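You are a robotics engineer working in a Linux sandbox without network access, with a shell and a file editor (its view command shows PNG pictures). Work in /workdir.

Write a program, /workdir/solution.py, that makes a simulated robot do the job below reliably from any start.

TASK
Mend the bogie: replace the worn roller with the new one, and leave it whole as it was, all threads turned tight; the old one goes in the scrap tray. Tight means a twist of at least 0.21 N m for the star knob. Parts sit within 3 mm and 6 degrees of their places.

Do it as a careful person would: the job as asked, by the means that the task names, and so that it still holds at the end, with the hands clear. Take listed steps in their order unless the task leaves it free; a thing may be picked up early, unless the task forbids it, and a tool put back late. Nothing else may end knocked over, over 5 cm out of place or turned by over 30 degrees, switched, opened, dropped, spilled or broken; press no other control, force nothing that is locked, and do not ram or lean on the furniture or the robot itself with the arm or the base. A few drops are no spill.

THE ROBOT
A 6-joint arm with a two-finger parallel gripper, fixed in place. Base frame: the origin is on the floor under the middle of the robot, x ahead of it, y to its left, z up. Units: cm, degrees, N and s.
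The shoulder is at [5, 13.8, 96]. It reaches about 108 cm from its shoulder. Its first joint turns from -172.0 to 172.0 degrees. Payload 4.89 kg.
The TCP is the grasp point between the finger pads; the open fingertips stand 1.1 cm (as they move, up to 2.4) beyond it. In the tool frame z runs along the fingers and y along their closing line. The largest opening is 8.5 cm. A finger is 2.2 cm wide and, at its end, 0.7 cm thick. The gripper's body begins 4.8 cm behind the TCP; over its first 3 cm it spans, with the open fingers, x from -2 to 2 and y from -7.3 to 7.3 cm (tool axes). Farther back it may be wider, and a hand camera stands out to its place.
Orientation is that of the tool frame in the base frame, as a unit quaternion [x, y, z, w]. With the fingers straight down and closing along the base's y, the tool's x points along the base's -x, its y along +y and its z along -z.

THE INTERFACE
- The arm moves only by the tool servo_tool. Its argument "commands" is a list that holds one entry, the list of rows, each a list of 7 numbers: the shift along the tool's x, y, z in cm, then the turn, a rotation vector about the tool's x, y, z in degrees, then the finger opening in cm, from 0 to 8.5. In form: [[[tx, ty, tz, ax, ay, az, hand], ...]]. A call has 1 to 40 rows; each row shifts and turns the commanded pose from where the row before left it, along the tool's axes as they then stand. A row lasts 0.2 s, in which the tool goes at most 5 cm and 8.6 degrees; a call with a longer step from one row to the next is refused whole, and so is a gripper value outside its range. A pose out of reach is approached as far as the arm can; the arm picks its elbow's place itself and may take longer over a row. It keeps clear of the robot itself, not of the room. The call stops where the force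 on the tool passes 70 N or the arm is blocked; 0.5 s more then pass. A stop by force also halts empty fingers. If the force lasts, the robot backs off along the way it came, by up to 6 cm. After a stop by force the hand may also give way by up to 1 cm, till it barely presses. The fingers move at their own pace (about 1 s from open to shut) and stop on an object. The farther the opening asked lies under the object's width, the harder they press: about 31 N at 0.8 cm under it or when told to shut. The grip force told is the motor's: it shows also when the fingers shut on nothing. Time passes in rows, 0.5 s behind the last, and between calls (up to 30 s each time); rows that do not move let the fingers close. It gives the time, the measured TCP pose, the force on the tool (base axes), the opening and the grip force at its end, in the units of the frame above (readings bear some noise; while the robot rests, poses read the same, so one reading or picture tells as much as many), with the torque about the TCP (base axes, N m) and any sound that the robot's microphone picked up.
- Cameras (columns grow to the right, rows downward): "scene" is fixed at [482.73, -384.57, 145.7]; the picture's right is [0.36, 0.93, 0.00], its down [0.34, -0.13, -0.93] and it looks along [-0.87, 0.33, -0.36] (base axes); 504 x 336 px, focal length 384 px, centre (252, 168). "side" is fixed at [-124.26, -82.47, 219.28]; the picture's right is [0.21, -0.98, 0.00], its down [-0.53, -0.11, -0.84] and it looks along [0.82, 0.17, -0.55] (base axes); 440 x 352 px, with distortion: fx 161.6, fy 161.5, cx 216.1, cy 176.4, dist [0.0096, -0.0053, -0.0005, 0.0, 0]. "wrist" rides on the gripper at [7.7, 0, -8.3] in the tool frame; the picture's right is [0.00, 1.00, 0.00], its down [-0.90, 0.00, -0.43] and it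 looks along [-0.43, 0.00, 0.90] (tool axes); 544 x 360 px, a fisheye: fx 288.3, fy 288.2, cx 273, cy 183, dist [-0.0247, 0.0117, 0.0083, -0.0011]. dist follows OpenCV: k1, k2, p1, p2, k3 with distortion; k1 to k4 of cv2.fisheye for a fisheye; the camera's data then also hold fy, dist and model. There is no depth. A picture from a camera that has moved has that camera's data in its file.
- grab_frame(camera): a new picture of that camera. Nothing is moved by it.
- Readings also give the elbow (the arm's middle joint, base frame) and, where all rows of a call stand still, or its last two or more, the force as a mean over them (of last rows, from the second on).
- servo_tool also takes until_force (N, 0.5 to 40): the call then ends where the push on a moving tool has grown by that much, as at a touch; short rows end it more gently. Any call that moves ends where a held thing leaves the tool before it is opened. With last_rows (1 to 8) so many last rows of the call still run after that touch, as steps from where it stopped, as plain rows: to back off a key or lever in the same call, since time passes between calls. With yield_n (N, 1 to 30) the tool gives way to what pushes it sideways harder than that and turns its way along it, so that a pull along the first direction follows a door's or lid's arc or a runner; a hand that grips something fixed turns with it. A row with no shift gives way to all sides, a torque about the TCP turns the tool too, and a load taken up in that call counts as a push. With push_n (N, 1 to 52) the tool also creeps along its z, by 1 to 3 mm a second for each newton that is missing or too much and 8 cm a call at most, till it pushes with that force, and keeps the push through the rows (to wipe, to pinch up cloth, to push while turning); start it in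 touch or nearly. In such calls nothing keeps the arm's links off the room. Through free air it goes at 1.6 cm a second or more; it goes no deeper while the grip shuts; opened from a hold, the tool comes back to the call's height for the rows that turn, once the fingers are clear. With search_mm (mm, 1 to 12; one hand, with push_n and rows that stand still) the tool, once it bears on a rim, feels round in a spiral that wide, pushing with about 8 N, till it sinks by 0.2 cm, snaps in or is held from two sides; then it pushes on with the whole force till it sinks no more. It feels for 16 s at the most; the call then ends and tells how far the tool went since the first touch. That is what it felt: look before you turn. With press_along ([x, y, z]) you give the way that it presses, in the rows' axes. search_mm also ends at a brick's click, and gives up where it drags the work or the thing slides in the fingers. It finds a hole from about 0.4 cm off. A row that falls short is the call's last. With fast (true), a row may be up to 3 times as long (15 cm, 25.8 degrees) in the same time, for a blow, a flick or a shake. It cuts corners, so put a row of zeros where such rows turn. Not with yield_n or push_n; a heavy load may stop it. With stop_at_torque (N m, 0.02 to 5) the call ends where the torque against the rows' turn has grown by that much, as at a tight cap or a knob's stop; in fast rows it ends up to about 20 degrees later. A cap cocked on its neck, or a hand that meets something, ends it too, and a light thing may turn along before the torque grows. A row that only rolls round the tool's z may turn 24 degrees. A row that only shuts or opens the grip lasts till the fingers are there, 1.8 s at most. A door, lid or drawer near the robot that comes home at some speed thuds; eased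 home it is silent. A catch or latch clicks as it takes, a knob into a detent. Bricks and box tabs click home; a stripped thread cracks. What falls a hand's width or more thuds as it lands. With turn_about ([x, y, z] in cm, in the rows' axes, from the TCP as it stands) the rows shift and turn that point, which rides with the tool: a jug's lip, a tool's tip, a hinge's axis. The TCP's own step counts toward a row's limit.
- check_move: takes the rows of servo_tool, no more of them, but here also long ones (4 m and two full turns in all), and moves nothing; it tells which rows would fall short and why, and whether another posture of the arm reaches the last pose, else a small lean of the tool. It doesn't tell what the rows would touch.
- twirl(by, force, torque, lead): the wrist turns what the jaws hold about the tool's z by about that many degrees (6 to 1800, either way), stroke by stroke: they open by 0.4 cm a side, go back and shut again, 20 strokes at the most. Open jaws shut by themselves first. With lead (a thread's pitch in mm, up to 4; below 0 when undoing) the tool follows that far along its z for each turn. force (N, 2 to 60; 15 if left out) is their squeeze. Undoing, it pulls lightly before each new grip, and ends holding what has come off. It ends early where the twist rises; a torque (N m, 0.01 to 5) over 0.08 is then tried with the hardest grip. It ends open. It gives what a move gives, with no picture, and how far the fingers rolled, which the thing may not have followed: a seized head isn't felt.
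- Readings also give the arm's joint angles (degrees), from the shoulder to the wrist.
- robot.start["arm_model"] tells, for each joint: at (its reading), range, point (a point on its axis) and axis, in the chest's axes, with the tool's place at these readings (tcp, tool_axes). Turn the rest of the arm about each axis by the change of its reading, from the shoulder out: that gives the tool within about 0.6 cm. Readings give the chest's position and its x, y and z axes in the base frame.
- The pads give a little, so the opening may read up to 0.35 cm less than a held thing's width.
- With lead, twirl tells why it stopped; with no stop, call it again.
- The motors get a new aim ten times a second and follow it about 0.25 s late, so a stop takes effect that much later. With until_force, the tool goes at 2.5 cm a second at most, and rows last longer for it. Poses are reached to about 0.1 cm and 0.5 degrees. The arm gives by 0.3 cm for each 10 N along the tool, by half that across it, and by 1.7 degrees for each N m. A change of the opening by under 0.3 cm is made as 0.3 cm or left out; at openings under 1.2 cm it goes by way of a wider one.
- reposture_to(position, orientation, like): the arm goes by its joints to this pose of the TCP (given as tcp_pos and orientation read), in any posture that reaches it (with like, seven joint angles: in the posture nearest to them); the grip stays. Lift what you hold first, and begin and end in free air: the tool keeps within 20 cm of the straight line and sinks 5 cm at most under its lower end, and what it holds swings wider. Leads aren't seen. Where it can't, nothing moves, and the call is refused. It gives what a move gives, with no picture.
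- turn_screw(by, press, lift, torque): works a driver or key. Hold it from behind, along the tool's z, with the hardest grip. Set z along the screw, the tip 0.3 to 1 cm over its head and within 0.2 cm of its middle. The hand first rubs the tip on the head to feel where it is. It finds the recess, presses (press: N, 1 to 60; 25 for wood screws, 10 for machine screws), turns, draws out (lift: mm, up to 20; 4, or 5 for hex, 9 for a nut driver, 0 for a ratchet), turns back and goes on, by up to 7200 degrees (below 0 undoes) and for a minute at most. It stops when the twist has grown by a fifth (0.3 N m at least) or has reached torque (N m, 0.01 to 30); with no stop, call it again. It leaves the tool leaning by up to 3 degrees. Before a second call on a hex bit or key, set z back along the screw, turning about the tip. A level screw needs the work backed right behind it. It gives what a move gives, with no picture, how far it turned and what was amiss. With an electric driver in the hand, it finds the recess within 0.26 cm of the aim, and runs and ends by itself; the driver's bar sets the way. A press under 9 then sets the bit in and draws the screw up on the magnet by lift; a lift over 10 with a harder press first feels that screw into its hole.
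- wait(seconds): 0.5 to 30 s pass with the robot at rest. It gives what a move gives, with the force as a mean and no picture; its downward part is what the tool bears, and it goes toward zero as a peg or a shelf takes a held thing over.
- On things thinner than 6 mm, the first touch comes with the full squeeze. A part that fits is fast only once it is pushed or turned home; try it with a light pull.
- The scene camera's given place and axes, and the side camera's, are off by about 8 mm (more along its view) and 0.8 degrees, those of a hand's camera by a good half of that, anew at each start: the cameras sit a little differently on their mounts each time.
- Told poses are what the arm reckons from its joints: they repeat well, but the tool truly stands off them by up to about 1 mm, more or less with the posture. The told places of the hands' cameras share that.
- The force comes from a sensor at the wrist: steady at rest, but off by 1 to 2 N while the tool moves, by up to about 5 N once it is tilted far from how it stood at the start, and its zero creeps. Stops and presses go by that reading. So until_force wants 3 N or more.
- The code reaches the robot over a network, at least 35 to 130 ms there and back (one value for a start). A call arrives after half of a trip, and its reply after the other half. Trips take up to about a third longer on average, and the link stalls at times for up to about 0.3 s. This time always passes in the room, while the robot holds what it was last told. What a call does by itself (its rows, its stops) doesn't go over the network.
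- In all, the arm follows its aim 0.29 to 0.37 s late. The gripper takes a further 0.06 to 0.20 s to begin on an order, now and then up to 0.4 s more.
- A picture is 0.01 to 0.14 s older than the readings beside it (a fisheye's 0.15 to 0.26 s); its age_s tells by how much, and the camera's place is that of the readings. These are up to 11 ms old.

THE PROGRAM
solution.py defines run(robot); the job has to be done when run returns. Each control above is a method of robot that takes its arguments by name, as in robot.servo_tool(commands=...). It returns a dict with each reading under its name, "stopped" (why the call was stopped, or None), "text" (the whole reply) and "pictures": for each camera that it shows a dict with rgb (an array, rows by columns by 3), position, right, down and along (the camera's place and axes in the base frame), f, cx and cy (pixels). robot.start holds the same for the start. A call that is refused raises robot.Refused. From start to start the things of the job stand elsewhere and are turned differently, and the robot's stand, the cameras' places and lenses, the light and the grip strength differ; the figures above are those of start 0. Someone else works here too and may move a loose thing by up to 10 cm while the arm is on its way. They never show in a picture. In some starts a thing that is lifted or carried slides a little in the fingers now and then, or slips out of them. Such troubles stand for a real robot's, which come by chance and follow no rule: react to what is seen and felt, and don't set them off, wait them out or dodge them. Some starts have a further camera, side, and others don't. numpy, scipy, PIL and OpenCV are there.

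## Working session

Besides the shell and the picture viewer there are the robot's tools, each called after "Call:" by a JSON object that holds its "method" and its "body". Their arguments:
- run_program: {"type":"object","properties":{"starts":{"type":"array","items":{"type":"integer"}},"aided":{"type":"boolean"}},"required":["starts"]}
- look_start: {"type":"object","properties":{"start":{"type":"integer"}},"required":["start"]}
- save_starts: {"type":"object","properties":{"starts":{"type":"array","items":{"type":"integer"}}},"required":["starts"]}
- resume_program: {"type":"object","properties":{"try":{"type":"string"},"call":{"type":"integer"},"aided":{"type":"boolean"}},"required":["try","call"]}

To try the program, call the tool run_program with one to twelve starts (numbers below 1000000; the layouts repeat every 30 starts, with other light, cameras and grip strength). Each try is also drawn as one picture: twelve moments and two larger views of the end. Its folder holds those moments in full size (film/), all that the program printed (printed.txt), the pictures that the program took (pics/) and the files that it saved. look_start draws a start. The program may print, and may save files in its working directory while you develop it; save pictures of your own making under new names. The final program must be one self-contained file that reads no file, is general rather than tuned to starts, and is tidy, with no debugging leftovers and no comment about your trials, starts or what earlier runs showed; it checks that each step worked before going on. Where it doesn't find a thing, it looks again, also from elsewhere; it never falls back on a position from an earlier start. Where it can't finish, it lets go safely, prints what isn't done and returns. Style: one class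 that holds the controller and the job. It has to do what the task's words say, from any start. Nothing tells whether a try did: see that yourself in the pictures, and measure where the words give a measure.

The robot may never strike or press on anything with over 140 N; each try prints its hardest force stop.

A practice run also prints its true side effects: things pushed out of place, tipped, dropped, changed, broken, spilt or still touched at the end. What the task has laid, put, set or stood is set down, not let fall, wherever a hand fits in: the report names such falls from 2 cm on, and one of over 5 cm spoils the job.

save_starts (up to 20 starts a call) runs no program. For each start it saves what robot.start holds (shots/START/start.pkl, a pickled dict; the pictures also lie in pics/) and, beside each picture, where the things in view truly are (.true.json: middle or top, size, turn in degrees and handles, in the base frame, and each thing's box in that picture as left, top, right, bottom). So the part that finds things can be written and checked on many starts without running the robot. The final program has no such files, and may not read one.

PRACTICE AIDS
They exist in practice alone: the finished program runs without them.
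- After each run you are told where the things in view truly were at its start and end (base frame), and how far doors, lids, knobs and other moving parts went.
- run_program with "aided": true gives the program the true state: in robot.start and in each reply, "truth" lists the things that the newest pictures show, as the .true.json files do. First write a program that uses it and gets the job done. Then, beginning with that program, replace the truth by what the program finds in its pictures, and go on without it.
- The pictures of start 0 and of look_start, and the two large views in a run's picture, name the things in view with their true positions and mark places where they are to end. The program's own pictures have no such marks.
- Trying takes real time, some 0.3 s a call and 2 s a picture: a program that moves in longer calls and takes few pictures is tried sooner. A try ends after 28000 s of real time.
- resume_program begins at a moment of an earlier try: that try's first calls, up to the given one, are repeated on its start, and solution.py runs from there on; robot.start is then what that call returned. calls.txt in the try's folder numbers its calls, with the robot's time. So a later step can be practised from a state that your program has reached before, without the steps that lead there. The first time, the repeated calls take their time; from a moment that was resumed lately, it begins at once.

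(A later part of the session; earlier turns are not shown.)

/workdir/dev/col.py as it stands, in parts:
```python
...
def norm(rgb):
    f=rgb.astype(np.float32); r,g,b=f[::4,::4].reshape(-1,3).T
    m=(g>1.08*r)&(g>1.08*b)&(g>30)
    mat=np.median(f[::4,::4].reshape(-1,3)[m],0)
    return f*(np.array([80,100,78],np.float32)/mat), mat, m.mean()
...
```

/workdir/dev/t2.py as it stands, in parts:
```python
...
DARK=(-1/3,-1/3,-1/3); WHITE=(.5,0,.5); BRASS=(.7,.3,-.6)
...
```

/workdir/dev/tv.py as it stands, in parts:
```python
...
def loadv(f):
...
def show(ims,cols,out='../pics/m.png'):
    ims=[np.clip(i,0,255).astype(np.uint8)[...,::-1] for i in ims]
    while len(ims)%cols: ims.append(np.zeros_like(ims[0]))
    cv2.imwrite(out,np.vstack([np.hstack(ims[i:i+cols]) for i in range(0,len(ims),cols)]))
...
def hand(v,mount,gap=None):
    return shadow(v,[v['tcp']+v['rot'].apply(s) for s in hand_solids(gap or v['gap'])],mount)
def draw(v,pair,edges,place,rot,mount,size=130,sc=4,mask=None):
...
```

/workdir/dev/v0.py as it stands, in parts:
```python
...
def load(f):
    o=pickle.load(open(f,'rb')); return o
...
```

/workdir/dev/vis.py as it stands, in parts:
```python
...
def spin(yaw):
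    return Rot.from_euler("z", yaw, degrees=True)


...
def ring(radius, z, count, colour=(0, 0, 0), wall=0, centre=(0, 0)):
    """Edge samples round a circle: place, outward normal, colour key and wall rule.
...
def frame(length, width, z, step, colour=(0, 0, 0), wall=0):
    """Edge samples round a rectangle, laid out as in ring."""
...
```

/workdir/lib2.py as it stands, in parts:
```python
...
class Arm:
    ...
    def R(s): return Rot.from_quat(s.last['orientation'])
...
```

View /workdir/pics/m.png

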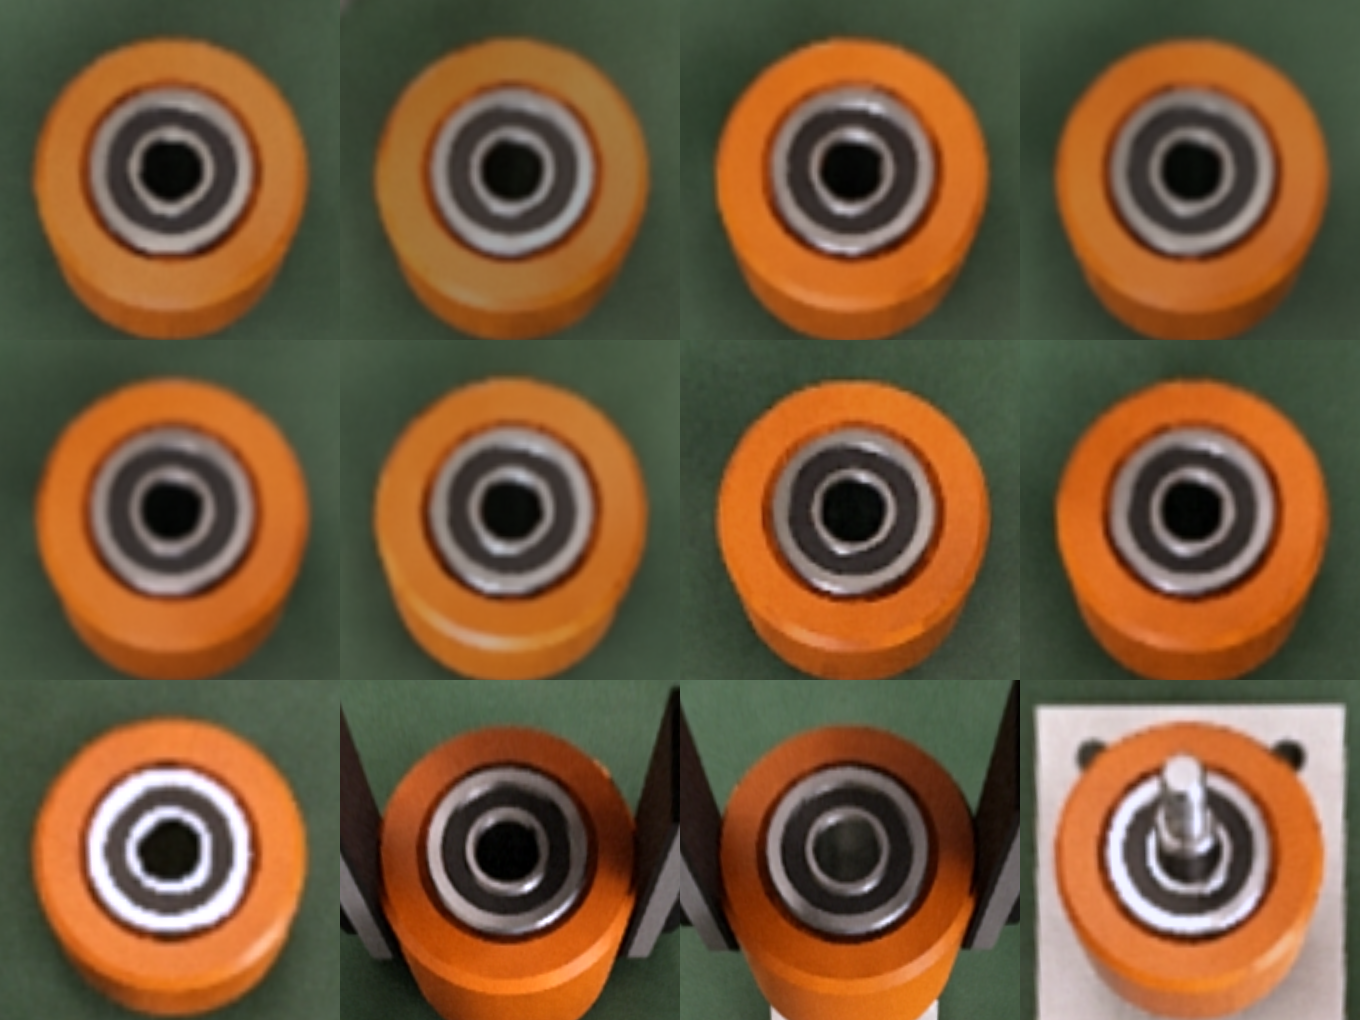

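```bash
cd /workdir/dev; cat > t6.py <<'E'
from t3 import *
M=pickle.load(open('cal.pkl','rb')); m=M['4'][2]
LIGHT=(1/3,1/3,1/3)
MOD={'roller':np.vstack([ring(.86,3,32,LIGHT),ring(1.29,3,40,DARK),ring(1.64,3,48,(0,.3,.7))]),
 'spacer':np.vstack([ring(1.19,1.1,48),ring(1.19,0,48,wall=1),ring(.66,1.1,32)]),
 'bridge plate':np.vstack([frame(14,3.6,.8,.5,wall=-1),frame(14,3.6,0,.5,wall=1)]+[ring(.52,.8,32,centre=(a*4.6,0)) for a in(-1,1)]),
 'star knob':np.vstack([ring(.915,1.6,48,BRASS)])}
H={'roller':3,'spacer':1.1,'bridge plate':.8,'star knob':1.6}
ims=[]
for f,k,g in [('7/r4','roller',5.45),('7/r5','roller',5.45),('7/q4','spacer',2.4),('7/q5','spacer',2.4),('7/q6','spacer',4.2),('7/s0','spacer',2.4),('7/q2','spacer',4.2),('6/p2','bridge plate',5.2),('6/p3','bridge plate',3.6),('6/p4','bridge plate',3.6),('7/q0','bridge plate',3.6),('7/s2','bridge plate',3.6),('7/q1','bridge plate',5.2),('6/h0','star knob',3.1),('6/h1','star knob',3.1),('7/s4','star knob',3.1),('7/t0','star knob',3.1),('7/t5','star knob',3.1)]:
    a,b=f.split('/'); v=loadv(f'../runs/00{a}_start4/{b}.pkl')
    T=[t for t in v['truth'] if k in t['name'] and 'centre' in t]
    if not T: print(f,'none',[t['name'] for t in v['truth']]); continue
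    t=min(T,key=lambda t:np.linalg.norm(t['centre']-v['tcp'])); c=np.array(t['centre'])-[0,0,H[k]/2]
    x=-v['rot'].apply([1,0,0]); yaw=np.degrees(np.arctan2(x[1],x[0])); R=spin(yaw if 'plate' not in k else t['yaw']); h=hand(v,m,g)
    p,r,_,q=fit([(v,MOD[k],h)],c,R,[1,1,0,0,0,3*('plate' in k)],m)
    s='%s %s tilt %d | %s q %.2f mad %.2f'%(f,k,t['tilt'],R.inv().apply(p-c),q,np.median(np.abs(fit.last[1])))
    p,r,_,q=fit([(v,MOD[k],h)],c,R,[1,1,1,1,10,3*('plate' in k)],m)
    print(s,'|',R.inv().apply(p-c),(R.inv()*r).as_rotvec(degrees=True),'q %.2f mad %.2f'%(q,np.median(np.abs(fit.last[1]))),'tool',v['rot'].inv().apply(p-v['tcp']))
    sz={'roller':110,'spacer':75,'bridge plate':300,'star knob':75}[k]
    ims.append(draw(v,fit.last[0][0],MOD[k],p,r,m,sz,330/sz,h)[:329,:329])
show(ims,5)
E
python3 t6.py
```

```text
7/r4 roller tilt 0 | [-0.053  0.066  0.   ] q 0.72 mad 0.46 | [ 0.218  0.107 -0.166] [ 0.741 -2.358  0.   ] q 0.80 mad 0.37 tool [-0.102  0.187  2.982]
7/r5 roller tilt 0 | [-0.016  0.088  0.   ] q 0.74 mad 0.49 | [ 0.236  0.117 -0.136] [ 0.508 -2.545  0.   ] q 0.78 mad 0.32 tool [-0.139  0.184  3.261]
7/q4 spacer tilt 0 | [-0.054  0.078  0.   ] q 0.64 mad 0.60 | [ 0.143  0.058 -0.222] [-0.957 -2.104  0.   ] q 0.78 mad 0.41 tool [-0.165  0.166  2.581]
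7/q5 spacer tilt 0 | [-0.114  0.041  0.   ] q 0.78 mad 0.52 | [ 0.128  0.054 -0.274] [ 0.33  -2.359  0.   ] q 0.89 mad 0.31 tool [-0.188  0.172  2.606]
7/q6 spacer tilt 0 | [0.011 0.013 0.   ] q 0.88 mad 0.25 | [ 0.188  0.029 -0.391] [ 0.45  -1.887  0.   ] q 0.85 mad 0.14 tool [-0.209  0.179 12.453]
7/s0 spacer tilt 0 | [0.026 0.103 0.   ] q 0.76 mad 0.64 | [ 0.165  0.086 -0.144] [-0.748 -2.045  0.   ] q 0.73 mad 0.44 tool [-0.263  0.157  2.691]
7/q2 spacer tilt 0 | [-0.052  0.128  0.   ] q 0.48 mad 0.94 | [-0.427  0.101  0.628] [ 0.485  6.811 -0.   ] q 0.68 mad 0.47 tool [0.39  0.027 7.972]
6/p2 bridge plate tilt 0 | [-0.     0.105  0.   ] q 0.62 mad 0.44 | [ 0.105  0.109 -0.106] [-0.035 -0.082  0.199] q 0.76 mad 0.40 tool [-0.012  0.141  1.897]
6/p3 bridge plate tilt 0 | [0.027 0.112 0.   ] q 0.60 mad 0.56 | [ 0.168  0.122 -0.15 ] [ 0.164 -0.384  0.309] q 0.74 mad 0.38 tool [-0.07   0.161  1.941]
6/p4 bridge plate tilt 0 | [-0.016  0.06   0.   ] q 0.67 mad 0.47 | [ 0.08   0.076 -0.171] [ 0.284 -1.117  0.225] q 0.87 mad 0.39 tool [0.001 0.161 1.974]
7/q0 bridge plate tilt 5 | [0.367 0.07  0.   ] q 0.44 mad 0.30 | [ 0.208  0.114 -0.16 ] [-0.333 -4.956  0.057] q 0.70 mad 0.44 tool [-0.224  0.156  1.976]
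7/s2 bridge plate tilt 7 | [0.048 0.142 0.   ] q 0.40 mad 0.98 | [-0.063  0.174 -0.187] [ 0.916 -1.279  0.5  ] q 0.57 mad 0.36 tool [0.053 0.199 1.992]
7/q1 bridge plate tilt 7 | [-0.026  0.189  0.   ] q 0.66 mad 0.62 | [ 0.038  0.177 -0.199] [-0.822 -5.456 -0.169] q 0.91 mad 0.29 tool [ 0.08   0.214 11.626]
6/h0 star knob tilt 1 | [0.129 0.094 0.   ] q 1.00 mad 0.25 | [ 0.285  0.11  -0.172] [ 0.507 -0.761 -0.   ] q 1.00 mad 0.09 tool [-0.138  0.152  2.922]
6/h1 star knob tilt 1 | [-0.071  0.176  0.   ] q 1.00 mad 0.21 | [ 0.129  0.174 -0.157] [-0.293 -2.889  0.   ] q 1.00 mad 0.16 tool [-0.158  0.148  2.907]
7/s4 star knob tilt 0 | [0.139 0.144 0.   ] q 1.00 mad 0.12 | [ 0.237  0.151 -0.074] [ 0.16  -1.489  0.   ] q 1.00 mad 0.08 tool [-0.162  0.157  2.92 ]
7/t0 star knob tilt 0 | [0.135 0.11  0.   ] q 1.00 mad 0.09 | [ 0.23   0.115 -0.072] [ 0.095 -1.476  0.   ] q 1.00 mad 0.08 tool [-0.149  0.156  2.94 ]
7/t5 star knob tilt 0 | [0.138 0.136 0.   ] q 1.00 mad 0.17 | [ 0.304  0.147 -0.145] [ 0.279 -1.82   0.   ] q 1.00 mad 0.13 tool [-0.146  0.162  2.744]
```

View /workdir/pics/m.png

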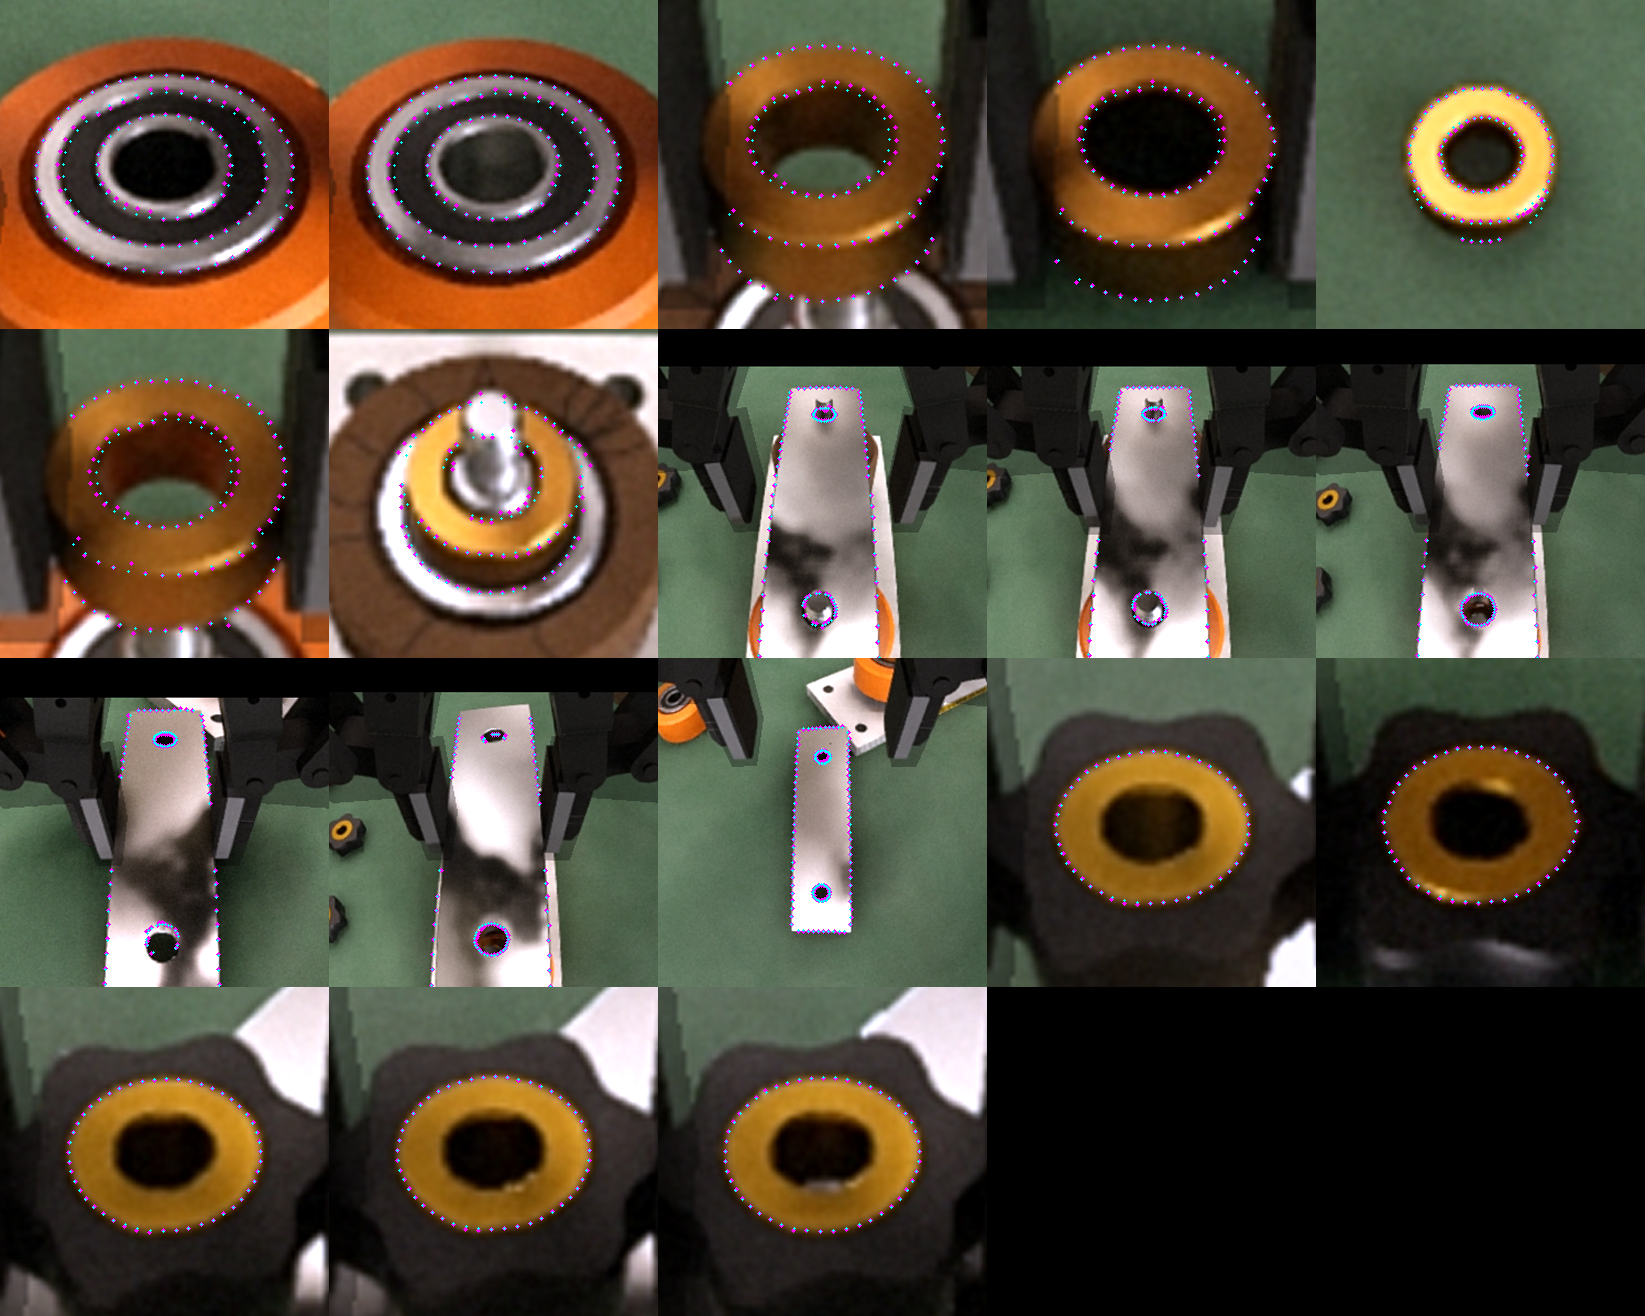

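```bash
cd /workdir; awk '/^def run/,0' runs/006_start4/solution.py | head -60; head -40 runs/006_start4/printed.txt | cut -c1-230; tail -8 runs/011_start4/printed.txt | cut -c1-400
```

```text
def run(robot):
    a=Arm(robot); a.g=2.5
    t0=time.time()
    B=np.array([33.6,44.1]); u=np.array([np.cos(np.radians(-29)),np.sin(np.radians(-29))]); v=np.array([-u[1],u[0]])
    K=B+4.6*u; K0=B-4.6*u
    a.move([*K,88]); a.snap('h0')
    P1=B+12*v+6*u
    a.move([*P1,88],down(61)); a.move([*P1,78]); a.move([*P1,75.5],step=0.1,until_force=4); a.snap('h1')
    a.sync(); a.move(a.p,g=5); a.move([*P1,88]); tr(a.snap('h2'),'knob')
    print('real',time.time()-t0)
    a.move([*K0,90],down(61-30-120)); print(a.last['text'])
    a.move([*K0,83.9],g=4.5)
    for i in range(6):
        rows=[[0,0,0,0,0,0,2.2]]+[[0,0,-0.125*20/360,0,0,-20,2.2]]*15
        a.last=robot.servo_tool(commands=[rows]); a.show('undo')
        rows=[[0,0,0,0,0,0,4.5]]+[[0,0,0,0,0,20,4.5]]*15
        a.last=robot.servo_tool(commands=[rows]); a.show('back')
    tr(a.snap('h3'),'knob','base')
    print('real',time.time()-t0)
    for i in range(3):
        rows=[[0,0,0,0,0,0,2.2]]+[[0,0,-0.125*20/360,0,0,-20,2.2]]*15
        a.last=robot.servo_tool(commands=[rows]); a.show('undo')
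        a.last=robot.servo_tool(commands=[[[0,0,-0.1,0,0,0,2.2]]*5],until_force=5); a.show('pull')
        if not a.last['stopped']: break
        rows=[[0,0,0,0,0,0,4.5]]+[[0,0,0,0,0,20,4.5]]*15
        a.last=robot.servo_tool(commands=[rows]); a.show('back')
    a.sync(); a.g=2.2
    a.move([*K0,88]); tr(a.snap('h4'),'knob','base')
    P0=B+12*v-1*u
    a.move([*P0,88],down(61)); a.move([*P0,78]); a.move([*P0,75.5],step=0.1,until_force=4); a.snap('h5')
    a.sync(); a.move(a.p,g=5); a.move([*P0,90]); tr(a.snap('h6'),'knob')
    a.move([*(B-3*v),89],down(61),g=8.5); a.snap('p0')
    a.move([*B,89],down(-29),g=5.5); a.snap('p1')
    a.move([*B,82.3]); a.snap('p2')
    a.move([*B,82.3],g=2.6); a.snap('p3')
    a.move([*B,85],step=0.3,until_force=15); tr(a.snap('p4'),'plate','base','spacer')
    print('real',time.time()-t0)
move [np.float64(37.62325065284122), np.float64(41.86987574686685), 88] | t 282.3 p [37.58, 41.89, 87.99] q [0.996, 0.092, 0.004, 0.002] F [-0.1, 0.4, -0.4] T [-0.09, -0.01, -0.03] gap 3.24 gf 31.5 stop None pics []
move [np.float64(44.66543368579242), np.float64(51.68657876419473), 88] | t 286.7 p [44.69, 51.65, 88.0] q [-0.509, 0.861, 0.0, -0.001] F [0.1, 0.5, -0.6] T [-0.11, 0.0, -0.01] gap 3.24 gf 30.8 stop None pics []
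move [np.float64(44.66543368579242), np.float64(51.68657876419473), 78] | t 288.1 p [44.66, 51.68, 78.01] q [-0.509, 0.861, 0.0, -0.001] F [-0.1, 0.2, -0.3] T [-0.05, -0.02, 0.01] gap 3.24 gf 31.2 stop None pics []
move [np.float64(44.66543368579242), np.float64(51.68657876419473), 75.5] | t 291.8 p [44.65, 51.68, 76.74] q [-0.509, 0.861, 0.0, -0.001] F [-0.2, 0.9, 0.8] T [-0.12, -0.04, -0.01] gap 3.24 gf 30.8 stop stopped in row 15: the for
move [44.65 51.68 76.74] | t 293.4 p [44.65, 51.68, 76.73] q [-0.509, 0.861, 0.0, -0.001] F [-0.2, 0.2, 0.4] T [-0.04, -0.04, -0.02] gap 5.04 gf 0.1 stop None pics []
move [np.float64(44.66543368579242), np.float64(51.68657876419473), 88] | t 294.8 p [44.67, 51.69, 87.94] q [-0.509, 0.861, 0.001, 0.0] F [0.1, 0.3, -0.4] T [-0.07, 0.02, 0.0] gap 5.04 gf 0.1 stop None pics []
      star knob [29.6, 46.3, 82.1] -29.0 0
      star knob [44.7, 51.7, 74.8] -29.0 0
real 38.0590124130249
move [np.float64(29.57674934715878), np.float64(46.33012425313315), 90] | t 299.6 p [29.54, 46.37, 89.88] q [0.701, 0.713, 0.002, 0.002] F [0.0, 0.7, -0.6] T [-0.12, 0.0, 0.0] gap 5.04 gf 0.1 stop None pics []
time: 299.6
tcp_pos: [29.54, 46.37, 89.88]
orientation: [0.701, 0.713, 0.002, 0.002]
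contact_force: [0.0, 0.7, -0.6]
torque: [-0.12, 0.0, 0.0]
finger_gap: 5.04
gripper_force: 0.1
joint angles: [48.3, 12.0, 0.0, 114.9, 127.2, 90.3, 137.3]
elbow: [11.28, 7.0, 137.61]
joints allow a turn about the tool's z of: [30.0, -310.0]
chest position: [-0.01, 0.0, 95.99]
chest axes: [[1.0, 0.0, 0.0], [0.0, 1.0, 0.0], [0.0, 0.0, 1.0]]
move [np.float64(29.57674934715878), np.float64(46.33012425313315), 83.9] | t 300.8 p [29.52, 46.35, 83.81] q [0.701, 0.713, 0.001, 0.002] F [0.0, 0.7, -0.2] T [-0.11, -0.01, 0.01] gap 4.56 gf 0.1 stop None pics []
undo | t 305.4 p [29.59, 46.36, 83.89] q [0.964, 0.265, 0.001, 0.002] F [-0.2, 1.4, -0.2] T [-0.14, 0.03, -0.04] gap 3.29 gf 27.1 stop None pics []
back | t 309.9 p [29.59, 46.33, 83.91] q [0.701, 0.713, 0.002, 0.002] F [0.0, 0.8, -0.1] T [-0.13, 0.01, -0.01] gap 4.49 gf 0.0 stop None pics []
undo | t 314.3 p [29.54, 46.34, 84.03] q [0.964, 0.266, 0.001, 0.001] F [0.6, 0.6, -3.3] T [-0.11, 0.04, -0.06] gap 3.24 gf 30.6 stop None pics []
back | t 318.7 p [29.55, 46.33, 84.06] q [0.701, 0.713, 0.002, 0.002] F [0.1, 0.7, -0.1] T [-0.1, 0.01, -0.01] gap 4.56 gf 0.0 stop None pics []
undo | t 323.3 p [29.54, 46.33, 84.16] q [0.964, 0.267, 0.001, 0.001] F [0.1, 1.4, -1.4] T [-0.19, 0.0, -0.04] gap 3.29 gf 30.6 stop None pics []
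back | t 327.7 p [29.58, 46.35, 84.23] q [0.701, 0.713, 0.001, 0.003] F [-0.4, 0.5, -0.5] T [-0.09, -0.06, 0.0] gap 4.56 gf 0.0 stop None pics []
undo | t 332.4 p [29.57, 46.36, 84.36] q [0.964, 0.265, 0.001, 0.001] F [0.1, 0.6, -0.3] T [-0.07, 0.03, -0.03] gap 3.29 gf 31.3 stop None pics []
back | t 336.6 p [29.59, 46.35, 84.37] q [0.7, 0.714, 0.001, 0.001] F [-0.2, 0.6, -0.8] T [-0.09, -0.03, -0.01] gap 4.56 gf 0.1 stop None pics []
undo | t 341.0 p [29.55, 46.32, 84.47] q [0.964, 0.267, 0.001, 0.001] F [0.1, 1.0, -1.6] T [-0.17, 0.0, -0.04] gap 3.24 gf 30.4 stop None pics []
back | t 345.5 p [29.58, 46.32, 84.54] q [0.702, 0.712, 0.003, 0.001] F [-0.4, 0.7, -0.2] T [-0.11, -0.04, -0.01] gap 4.56 gf 0.0 stop None pics []
undo | t 350.1 p [29.54, 46.33, 84.65] q [0.964, 0.266, 0.001, 0.001] F [0.0, 0.7, -0.2] T [-0.08, -0.01, -0.04] gap 3.29 gf 30.8 stop None pics []
back | t 354.4 p [29.56, 46.31, 84.67] q [0.702, 0.712, 0.004, 0.001] F [-0.1, 0.4, -0.4] T [-0.09, -0.02, -0.01] gap 4.56 gf 0.0 stop None pics []
      bogie base [33.6, 44.1, 78.1] -29.0 0
      star knob [29.6, 46.3, 82.7] -30.0 0
      star knob [44.7, 51.7, 74.8] -29.0 0
real 228.1343047618866
undo | t 358.9 p [29.54, 46.35, 84.76] q [0.964, 0.265, 0.001, 0.002] F [-0.3, 0.8, -1.2] T [-0.18, -0.07, -0.05] gap 3.29 gf 30.6 stop None pics []
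dither [-0.03  0.07  0.05]
[70, 72.2, 80] would fall short: row 1 (row 1: joint 3 at its end (1 is at the shoulder); short by 4.9 cm and 0.0 degrees; no clear posture reaches the last pose from here; it does with the tool turned by [26.0, -15.0, 0.0] degrees about the base axes)
[66, 70, 80] every row is in reach
[70, 67.2, 80] would fall short: row 1 (row 1: joint 3 at its end (1 is at the shoulder); short by 0.7 cm and 0.0 degrees; no clear posture reaches the last pose from here; it does with the tool turned by [26.0, -15.0, 0.0] degrees about the base axes)
[65, 72.2, 86] would fall short: row 1 (row 1: joint 3 at its end (1 is at the shoulder); short by 1.9 cm and 0.0 degrees; no clear posture reaches the last pose from here; it does with the tool turned by [26.0, -15.0, 0.0] degrees about the base axes)
[75, 57.2, 86] every row is in reach
[60, 72, 98] would fall short: row 1 (row 1: joint 3 at its end (1 is at the shoulder); short by 1.6 cm and 0.0 degrees; no clear posture reaches the last pose from here; it does with the tool turned by [29.0, 8.0, 0.0] degrees about the base axes)
[55, 72, 110] would fall short: row 1 (row 1: joint 3 at its end (1 is at the shoulder); short by 4.1 cm and 0.0 degrees; no clear posture reaches the last pose from here; it does with the tool turned by [26.0, -15.0, 0.0] degrees about the base axes)
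```

```bash
cd /workdir; awk '/^def run/,0' runs/007_start4/solution.py | tail -42; tail -48 runs/007_start4/printed.txt | cut -c1-220
```

```text
    def down_to(xy,z0,z1,f=4):
        mv(xy,z0); mv(xy,z1,step=0.15,until_force=f); a.sync()
    def probe(xy,z0,z1,offs):
        for o in offs:
            print('-- offset',o); mv(xy+o*u,z0); mv(xy+o*u,z1,step=0.15,until_force=5)
            a.sync(); a.move(a.p*[1,1,0]+[0,0,z0])
    PP=np.array([17,45.]); PS=np.array([29,58.]); N=np.array([19.5,60.5])
    probe(B,84.5,83.3,(0.1,0.18,0.26))
    mv(B,86); mv(PP,86,down(30)); down_to(PP,76.6,75.5); a.snap('q0'); a.move(a.p,g=5.2); mv(PP,86); tr(a.snap('q1'),'plate')
    mv(K,88,down(-29),g=4.2); a.snap('q2'); mv(K,81.85); mv(K,81.85,g=1.5); a.snap('q3'); mv(K,85.3,step=0.5,until_force=10); a.snap('q4')
    probe(K,85.0,82.0,(0.1,0.2,0.3))
    mv(PS,85.3); down_to(PS,77,75.5); a.snap('q5'); a.move(a.p,g=4); mv(PS,86); tr(a.snap('q6'),'spacer')
    mv(K,88,g=7.5); a.snap('q7'); mv(K,79); mv(K,79,g=4.5); a.snap('q8'); mv(K,86,step=0.5,until_force=10); a.snap('q9')
    T=np.array([60,57.2]); mv(T,86,down(3)); a.snap('r0'); down_to(T,78,76); a.move(a.p,g=7.5); mv(T,90); tr(a.snap('r1'),'worn')
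    mv(K,90,down(-29)); a.snap('r2')
    mv(N,88); a.snap('r3'); mv(N,76.7); mv(N,76.7,g=4.5); a.snap('r4'); mv(N,86); mv(K,86); a.snap('r5')
    probe(K,85.2,82.5,(0.1,0.2,0.3))
    mv(K,85.2); mv(K,78,step=0.3,until_force=5); a.sync(); a.move(a.p,g=7.5); mv(K,88); tr(a.snap('r6'),'roller','spacer')
    print('real',time.time()-t0)
    mv(PS,86,g=4.2); mv(PS,76.5); mv(PS,76.5,g=1.5); mv(PS,86); mv(K,85.2); a.snap('s0'); mv(K,81,step=0.3,until_force=5); a.sync(); a.move(a.p,g=4.2); mv(K,88); tr(a.snap('s1'),'spacer')
    mv(PP,86,down(30),g=5.2); mv(PP,76.4); mv(PP,76.4,g=2.6); mv(PP,86); mv(B,85.2,down(-29)); a.snap('s2'); mv(B,82,step=0.2,until_force=5); a.sync(); a.move(a.p,g=5.2); mv(B,88); tr(a.snap('s3'),'plate')
    P1=np.array([44.66,51.68]); P0=np.array([38.53,55.13])
    mv(P1,88,down(61),g=5); mv(P1,76.7); mv(P1,76.7,g=2.2); mv(P1,86); mv(K,86,down(150)); mv(K,86,down(190)); print(a.last['joint angles'])
    probe(K,85.3,84.2,(0.3,0.2,0.1))
    down_to(K,85.3,84.2); tr(a.snap('s4'),'knob')
    for i in range(9):
        st=20 if i<6 else 10
        rows=[[0,0,0.125*st/360,0,0,st,2.2]]*(300//st)
        a.last=robot.servo_tool(commands=[rows],stop_at_torque=0.12,**({'push_n':3} if i==0 else {})); a.show('do',a.last['joint angles'][-1]); print(a.last.get('sound'))
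        stop=a.last['stopped']
        if i==0:
            a.last=robot.servo_tool(commands=[[[0,0,-0.1,0,0,0,2.2]]*4],until_force=5); a.show('pull')
        if stop: print(a.last['text']); break
        rows=[[0,0,0,0,0,0,4.5]]+[[0,0,0,0,0,-300/13,4.5]]*13+[[0,0,0,0,0,0,2.2]]
        a.last=robot.servo_tool(commands=[rows]); a.show('back')
        if i in(0,5): tr(a.snap(f't{i}'),'knob','base')
    tr(a.snap('s5'),'knob','base')
    a.last=robot.servo_tool(commands=[[[0,0,0,0,0,2,2.2]]*20],stop_at_torque=0.3); a.show('tight',a.last['joint angles'][-1]); print(a.last['text'])
    a.last=robot.wait(seconds=0.5); a.show('w')
    a.last=robot.twirl(by=60,torque=0.35,lead=1.25); print(a.last['text'])
    tr(a.snap('s6'),'knob','base')
    print('real',time.time()-t0)
orientation: [-0.683, 0.73, 0.0, 0.0]
contact_force: [-0.3, 0.2, 0.0]
torque: [-0.05, -0.08, -0.12]
finger_gap: 3.17
gripper_force: 26.2
joint angles: [38.1, 18.3, 0.0, 117.4, 135.8, 90.0, -48.0]
elbow: [16.11, 8.8, 136.32]
joints allow a turn about the tool's z of: [220.0, -120.0]
chest position: [-0.01, 0.0, 95.99]
chest axes: [[1.0, 0.0, 0.0], [0.0, 1.0, 0.0], [0.0, 0.0, 1.0]]
stopped in row 12: the torque grew by the amount asked; the commanded pose is now the measured one
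      bogie base [33.7, 44.1, 78.1] -29.0 0
      star knob [38.6, 55.1, 74.8] 60.0 0
      star knob [37.7, 41.8, 82.1] 70.0 0
tight -39.5 | t 642.5 p [37.64, 41.84, 84.07] q [-0.627, 0.779, 0.0, 0.0] F [-0.5, 0.5, -0.5] T [-0.08, -0.07, -0.15] gap 3.17 gf 26.6 stop stopped in row 6: the torque grew by the amount asked; the commanded pose is now
time: 642.5
tcp_pos: [37.64, 41.84, 84.07]
orientation: [-0.627, 0.779, 0.0, 0.0]
contact_force: [-0.5, 0.5, -0.5]
torque: [-0.08, -0.07, -0.15]
finger_gap: 3.17
gripper_force: 26.6
joint angles: [38.1, 18.3, 0.0, 117.4, 135.8, 90.1, -39.5]
elbow: [16.11, 8.8, 136.32]
joints allow a turn about the tool's z of: [210.0, -130.0]
chest position: [-0.01, 0.0, 95.99]
chest axes: [[1.0, 0.0, 0.0], [0.0, 1.0, 0.0], [0.0, 0.0, 1.0]]
stopped in row 6: the torque grew by the amount asked; the commanded pose is now the measured one
w | t 643.6 p [37.64, 41.84, 84.07] q [-0.629, 0.778, 0.0, 0.0] F [-0.3, 1.0, -0.5] T [-0.13, -0.03, -0.09] gap 3.17 gf 25.5 stop None pics []
time: 657.6
tcp_pos: [37.64, 41.85, 83.95]
orientation: [-0.582, 0.813, 0.0, 0.0]
contact_force: [0.0, 0.2, 0.1]
mean force: [0.09, 0.31, -0.06]
torque: [-0.04, 0.01, -0.01]
finger_gap: 4.75
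gripper_force: 0.0
joint angles: [38.1, 18.5, 0.0, 117.4, 135.9, 90.0, -33.1]
elbow: [16.18, 8.91, 136.29]
chest position: [-0.01, 0.0, 95.99]
chest axes: [[1.0, 0.0, 0.0], [0.0, 1.0, 0.0], [0.0, 0.0, 1.0]]
fingers rolled: 0.0
strokes: 2
stopped: the twist at the wrist rose to the torque asked for
      bogie base [33.7, 44.1, 78.1] -29.0 0
      star knob [38.6, 55.1, 74.8] 60.0 0
      star knob [37.7, 41.8, 82.1] 56.0 0
real 626.0608785152435
```

```bash
cd /workdir; grep -o "^[a-z]* .*gap [0-9.]* gf [0-9.]*" runs/005_start4/printed.txt | sed 's/.*| //' | cut -c1-170 | head -30; grep -E "^(do|pull|back)" runs/007_start4/printed.txt | cut -c1-200
```

```text
t 2.4 p [19.97, 40.02, 95.05] q [-0.507, 0.862, 0.001, 0.002] F [-0.1, -0.1, -0.1] T [-0.03, -0.02, 0.0] gap 8.52 gf 0.1
t 4.0 p [14.93, 42.03, 78.08] q [-0.507, 0.862, -0.001, 0.002] F [-0.2, 0.5, 0.2] T [-0.09, -0.02, 0.0] gap 8.52 gf 0.1
t 5.1 p [14.93, 42.03, 77.05] q [-0.507, 0.862, 0.001, 0.003] F [0.2, -0.2, 0.0] T [0.0, 0.03, -0.01] gap 8.52 gf 0.1
t 10.3 p [14.93, 42.03, 75.03] q [-0.507, 0.862, 0.0, 0.002] F [0.1, 0.0, 0.9] T [-0.02, 0.01, 0.0] gap 8.52 gf 0.2
t 11.4 p [14.93, 42.03, 75.03] q [-0.507, 0.862, 0.0, 0.002] F [0.0, -0.1, 0.6] T [-0.01, 0.0, -0.01] gap 8.52 gf 0.5
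t 13.2 p [15.06, 41.97, 78.03] q [-0.507, 0.862, 0.0, 0.002] F [0.0, 0.2, -0.6] T [-0.06, 0.0, -0.02] gap 7.03 gf 0.0
t 14.2 p [15.07, 41.95, 77.01] q [-0.507, 0.862, 0.0, 0.002] F [0.5, 0.0, 0.2] T [-0.04, 0.06, -0.02] gap 7.03 gf 0.1
t 18.4 p [15.05, 41.96, 75.58] q [-0.507, 0.862, 0.001, 0.002] F [0.5, 0.1, 0.9] T [-0.04, 0.07, 0.0] gap 7.03 gf 0.6
t 19.5 p [15.05, 41.96, 75.58] q [-0.507, 0.862, 0.0, 0.002] F [0.6, 0.1, 0.8] T [-0.05, 0.09, 0.01] gap 7.03 gf 0.3
t 21.2 p [14.95, 42.07, 77.95] q [-0.507, 0.862, 0.0, 0.002] F [-0.2, 0.0, 0.0] T [-0.03, -0.03, -0.02] gap 5.52 gf 0.1
t 22.2 p [14.97, 42.06, 76.98] q [-0.507, 0.862, 0.0, 0.002] F [0.0, 0.0, 0.1] T [-0.02, -0.02, -0.01] gap 5.52 gf 0.0
t 25.5 p [14.98, 42.08, 75.94] q [-0.507, 0.862, 0.001, 0.002] F [0.0, 0.0, 0.9] T [-0.03, 0.01, 0.01] gap 5.52 gf 0.1
t 26.6 p [14.98, 42.08, 75.94] q [-0.507, 0.862, 0.0, 0.002] F [-0.2, 0.2, 0.6] T [-0.05, -0.03, 0.01] gap 5.52 gf 0.0
t 28.3 p [15.02, 42.0, 78.0] q [-0.507, 0.862, 0.0, 0.002] F [-0.2, 0.3, -0.2] T [-0.05, -0.01, -0.01] gap 4.51 gf 0.0
t 29.3 p [15.03, 42.0, 76.99] q [-0.507, 0.862, 0.0, 0.002] F [0.0, 0.0, 0.2] T [-0.02, -0.02, 0.0] gap 4.51 gf 0.2
t 32.2 p [14.99, 41.97, 76.1] q [-0.507, 0.862, 0.001, 0.002] F [-0.1, -0.2, 0.9] T [-0.03, -0.01, -0.01] gap 4.51 gf 0.2
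t 33.3 p [14.99, 41.97, 76.11] q [-0.507, 0.862, 0.0, 0.002] F [-0.2, 0.1, 0.8] T [-0.04, -0.04, -0.01] gap 4.51 gf 0.0
t 35.0 p [14.99, 41.99, 78.04] q [-0.507, 0.862, 0.0, 0.002] F [0.2, 0.3, -0.1] T [-0.07, 0.05, -0.01] gap 3.36 gf 0.1
t 36.1 p [15.0, 42.0, 77.02] q [-0.507, 0.862, 0.0, 0.002] F [0.2, 0.4, 0.2] T [-0.1, 0.04, 0.0] gap 3.31 gf 0.2
t 38.7 p [15.01, 42.0, 76.26] q [-0.507, 0.862, 0.001, 0.002] F [-0.1, 0.2, 0.7] T [-0.09, -0.01, 0.02] gap 3.31 gf 0.1
t 39.8 p [15.01, 42.0, 76.27] q [-0.507, 0.862, 0.0, 0.002] F [-0.1, 0.6, 0.1] T [-0.11, -0.03, 0.01] gap 3.31 gf 0.0
t 41.5 p [15.01, 42.03, 77.99] q [-0.507, 0.862, 0.0, 0.002] F [-0.1, 0.4, -0.4] T [-0.09, -0.01, -0.02] gap 2.45 gf 0.0
t 42.5 p [15.0, 41.99, 77.02] q [-0.507, 0.862, 0.0, 0.002] F [-0.2, 0.0, -0.2] T [-0.01, -0.04, -0.01] gap 2.45 gf 0.0
t 44.9 p [15.02, 41.99, 76.31] q [-0.507, 0.862, 0.001, 0.002] F [-0.2, 0.4, 0.4] T [-0.08, -0.02, 0.0] gap 2.45 gf 0.0
t 46.1 p [15.02, 41.99, 76.32] q [-0.507, 0.862, 0.0, 0.002] F [-0.2, 0.3, 0.0] T [-0.08, -0.02, 0.01] gap 2.45 gf 0.0
t 47.8 p [14.99, 42.09, 77.99] q [-0.507, 0.862, 0.0, 0.002] F [0.3, 0.2, -0.5] T [-0.07, 0.03, -0.03] gap 1.56 gf 0.1
t 48.8 p [14.99, 42.01, 77.03] q [-0.507, 0.862, 0.0, 0.002] F [0.0, 0.8, 0.0] T [-0.15, 0.0, 0.0] gap 1.51 gf 0.0
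t 51.2 p [14.97, 42.02, 76.37] q [-0.507, 0.862, 0.001, 0.002] F [-0.1, 0.0, 0.5] T [-0.02, 0.0, -0.01] gap 1.51 gf 0.1
t 52.4 p [14.97, 42.02, 76.37] q [-0.507, 0.862, 0.0, 0.002] F [-0.2, 0.1, 0.6] T [-0.04, -0.02, -0.01] gap 1.51 gf 0.0
t 54.2 p [15.1, 42.06, 95.01] q [-0.507, 0.862, 0.002, 0.003] F [0.2, 0.1, 0.2] T [-0.04, 0.0, 0.01] gap 5.04 gf 0.0
do 148.3 | t 572.0 p [37.68, 41.89, 84.66] q [0.82, 0.572, 0.0, -0.001] F [-0.3, 0.4, 3.0] T [-0.14, -0.04, 0.03] gap 3.24 gf 29.6 stop None pics []
pull | t 573.5 p [37.68, 41.89, 84.67] q [0.821, 0.571, 0.0, -0.001] F [-0.4, 0.2, -0.7] T [-0.1, -0.03, -0.02] gap 3.24 gf 29.8 stop stopped in row 4: the force on the tool changed by as much as was 
back | t 578.7 p [37.68, 41.87, 84.69] q [0.996, 0.089, 0.002, 0.0] F [0.1, -1.1, 0.2] T [-0.22, -0.09, 0.01] gap 3.24 gf 28.0 stop None pics []
do 148.3 | t 582.7 p [37.65, 41.86, 84.59] q [0.82, 0.572, -0.001, 0.0] F [-0.1, 0.3, 2.9] T [-0.1, 0.03, 0.04] gap 3.24 gf 27.9 stop None pics []
back | t 587.9 p [37.64, 41.85, 84.54] q [0.996, 0.089, 0.001, 0.002] F [0.2, -0.4, -0.3] T [-0.11, -0.04, 0.03] gap 3.24 gf 27.8 stop None pics []
do 148.4 | t 591.7 p [37.63, 41.86, 84.42] q [0.82, 0.572, 0.0, 0.001] F [-0.8, 0.6, 2.6] T [-0.15, -0.08, 0.06] gap 3.24 gf 27.4 stop None pics []
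back | t 596.7 p [37.61, 41.86, 84.37] q [0.996, 0.086, -0.001, 0.001] F [-0.6, 0.1, -0.1] T [-0.15, -0.1, 0.02] gap 3.24 gf 27.9 stop None pics []
do 148.1 | t 600.6 p [37.63, 41.84, 84.29] q [0.819, 0.574, 0.0, 0.001] F [-0.9, 0.6, 2.9] T [-0.14, -0.04, 0.04] gap 3.24 gf 27.5 stop None pics []
back | t 605.8 p [37.62, 41.86, 84.24] q [0.996, 0.089, -0.001, 0.001] F [-0.3, -0.2, -0.4] T [-0.05, -0.04, 0.02] gap 3.24 gf 27.6 stop None pics []
do 148.2 | t 609.6 p [37.63, 41.84, 84.15] q [0.82, 0.573, -0.001, 0.0] F [-1.0, -0.1, 2.5] T [-0.1, -0.08, 0.04] gap 3.24 gf 28.0 stop None pics []
back | t 614.8 p [37.62, 41.86, 84.11] q [0.996, 0.087, -0.001, 0.0] F [-0.5, 0.0, 0.0] T [-0.09, -0.08, 0.04] gap 3.24 gf 27.6 stop None pics []
do 148.2 | t 618.6 p [37.62, 41.84, 83.99] q [0.82, 0.573, -0.001, 0.0] F [-0.7, -0.2, 2.6] T [-0.03, -0.04, 0.04] gap 3.24 gf 28.2 stop None pics []
back | t 623.6 p [37.61, 41.86, 83.96] q [0.996, 0.09, -0.001, 0.0] F [-0.1, -0.1, -0.2] T [-0.1, -0.03, 0.04] gap 3.24 gf 27.9 stop None pics []
do 147.7 | t 631.5 p [37.66, 41.84, 83.83] q [0.817, 0.576, -0.001, 0.0] F [-0.2, 0.5, -1.8] T [-0.07, -0.07, -0.01] gap 3.24 gf 27.7 stop None pics []
back | t 636.6 p [37.66, 41.86, 84.1] q [0.996, 0.088, 0.002, -0.001] F [0.4, -1.0, 0.1] T [-0.02, -0.09, 0.04] gap 3.24 gf 27.3 stop None pics []
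do -48.0 | t 639.6 p [37.64, 41.84, 84.07] q [-0.683, 0.73, 0.0, 0.0] F [-0.3, 0.2, 0.0] T [-0.05, -0.08, -0.12] gap 3.17 gf 26.2 stop stopped in row 12: the torque grew by the amount asked; the comma
```

```bash
cd /workdir; awk '/^def run/,0' runs/005_start4/solution.py | tail -22; tail -n +31 runs/005_start4/printed.txt | grep -E "gap|knob|stopped" | cut -c1-190 | head -50
```

```text
def run(robot):
    a=Arm(robot)
    a.move([20,40,95],down(61))
    for g in (8.5,7,5.5,4.5,3.3,2.4,1.5):
        a.move([15,42,78],g=g); a.move([15,42,77],g=g)
        a.move([15,42,74.5],step=0.1,until_force=4)
        a.last=robot.wait(seconds=0.5); a.show('touch',g)
    a.move([15,42,95],g=5)
    B=np.array([33.6,44.1]); u=np.array([np.cos(np.radians(-29)),np.sin(np.radians(-29))])
    K=B+4.6*u
    a.move([*K,92],down(61)); 
    a.move([*K,83.9]); a.snap('k0')
    a.move([*K,83.9],g=2.5); a.snap('k1')
    for i in range(4):
        a.last=robot.twirl(by=-720,lead=-1.25,force=20); print(a.last['text']); a.sync()
        o=a.snap(f'k{i+2}'); print([t for t in o['truth'] if 'knob' in t['name'] or 'base' in t['name']])
        if a.last['gripper_force']>5: break
move [np.float64(37.62325065284122), np.float64(41.86987574686685), 92] | t 56.2 p [37.73, 41.96, 91.95] q [-0.507, 0.862, -0.001, -0.003] F [0.1, 0.2, 0.1] T [-0.08, 0.02, -0.01] gap 5.04 g
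move [np.float64(37.62325065284122), np.float64(41.86987574686685), 83.9] | t 57.4 p [37.7, 41.98, 83.87] q [-0.507, 0.862, -0.002, -0.003] F [0.0, -0.1, 0.0] T [0.0, -0.02, -0.01] gap 5.04 
move [np.float64(37.62325065284122), np.float64(41.86987574686685), 83.9] | t 59.9 p [37.67, 41.98, 83.86] q [-0.507, 0.862, -0.001, -0.002] F [-0.3, 0.1, 0.4] T [-0.04, -0.03, 0.0] gap 3.24
finger_gap: 4.85
[{'name': 'bogie base', 'centre': [33.6, 44.1, 78.1], 'size': [20.0, 7.6, 8.2], 'yaw': -29.0, 'tilt': 0, 'foot_top_z': [74.0, 82.2]}, {'name': 'star knob', 'centre': [29.6, 46.3, 82.1], 'siz
finger_gap: 4.85
[{'name': 'bogie base', 'centre': [33.6, 44.1, 78.1], 'size': [20.0, 7.6, 8.2], 'yaw': -29.0, 'tilt': 0, 'foot_top_z': [74.0, 82.2]}, {'name': 'star knob', 'centre': [29.6, 46.3, 82.1], 'siz
finger_gap: 4.85
[{'name': 'bogie base', 'centre': [33.6, 44.1, 78.1], 'size': [20.0, 7.6, 8.2], 'yaw': -29.0, 'tilt': 0, 'foot_top_z': [74.0, 82.2]}, {'name': 'star knob', 'centre': [29.6, 46.3, 82.1], 'siz
finger_gap: 3.24
stopped: it has come off its thread and is still held
[{'name': 'bogie base', 'centre': [33.6, 44.1, 78.1], 'size': [20.0, 7.6, 8.2], 'yaw': -29.0, 'tilt': 0, 'foot_top_z': [74.0, 82.2]}, {'name': 'star knob', 'centre': [37.7, 41.9, 83.3], 'siz
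```

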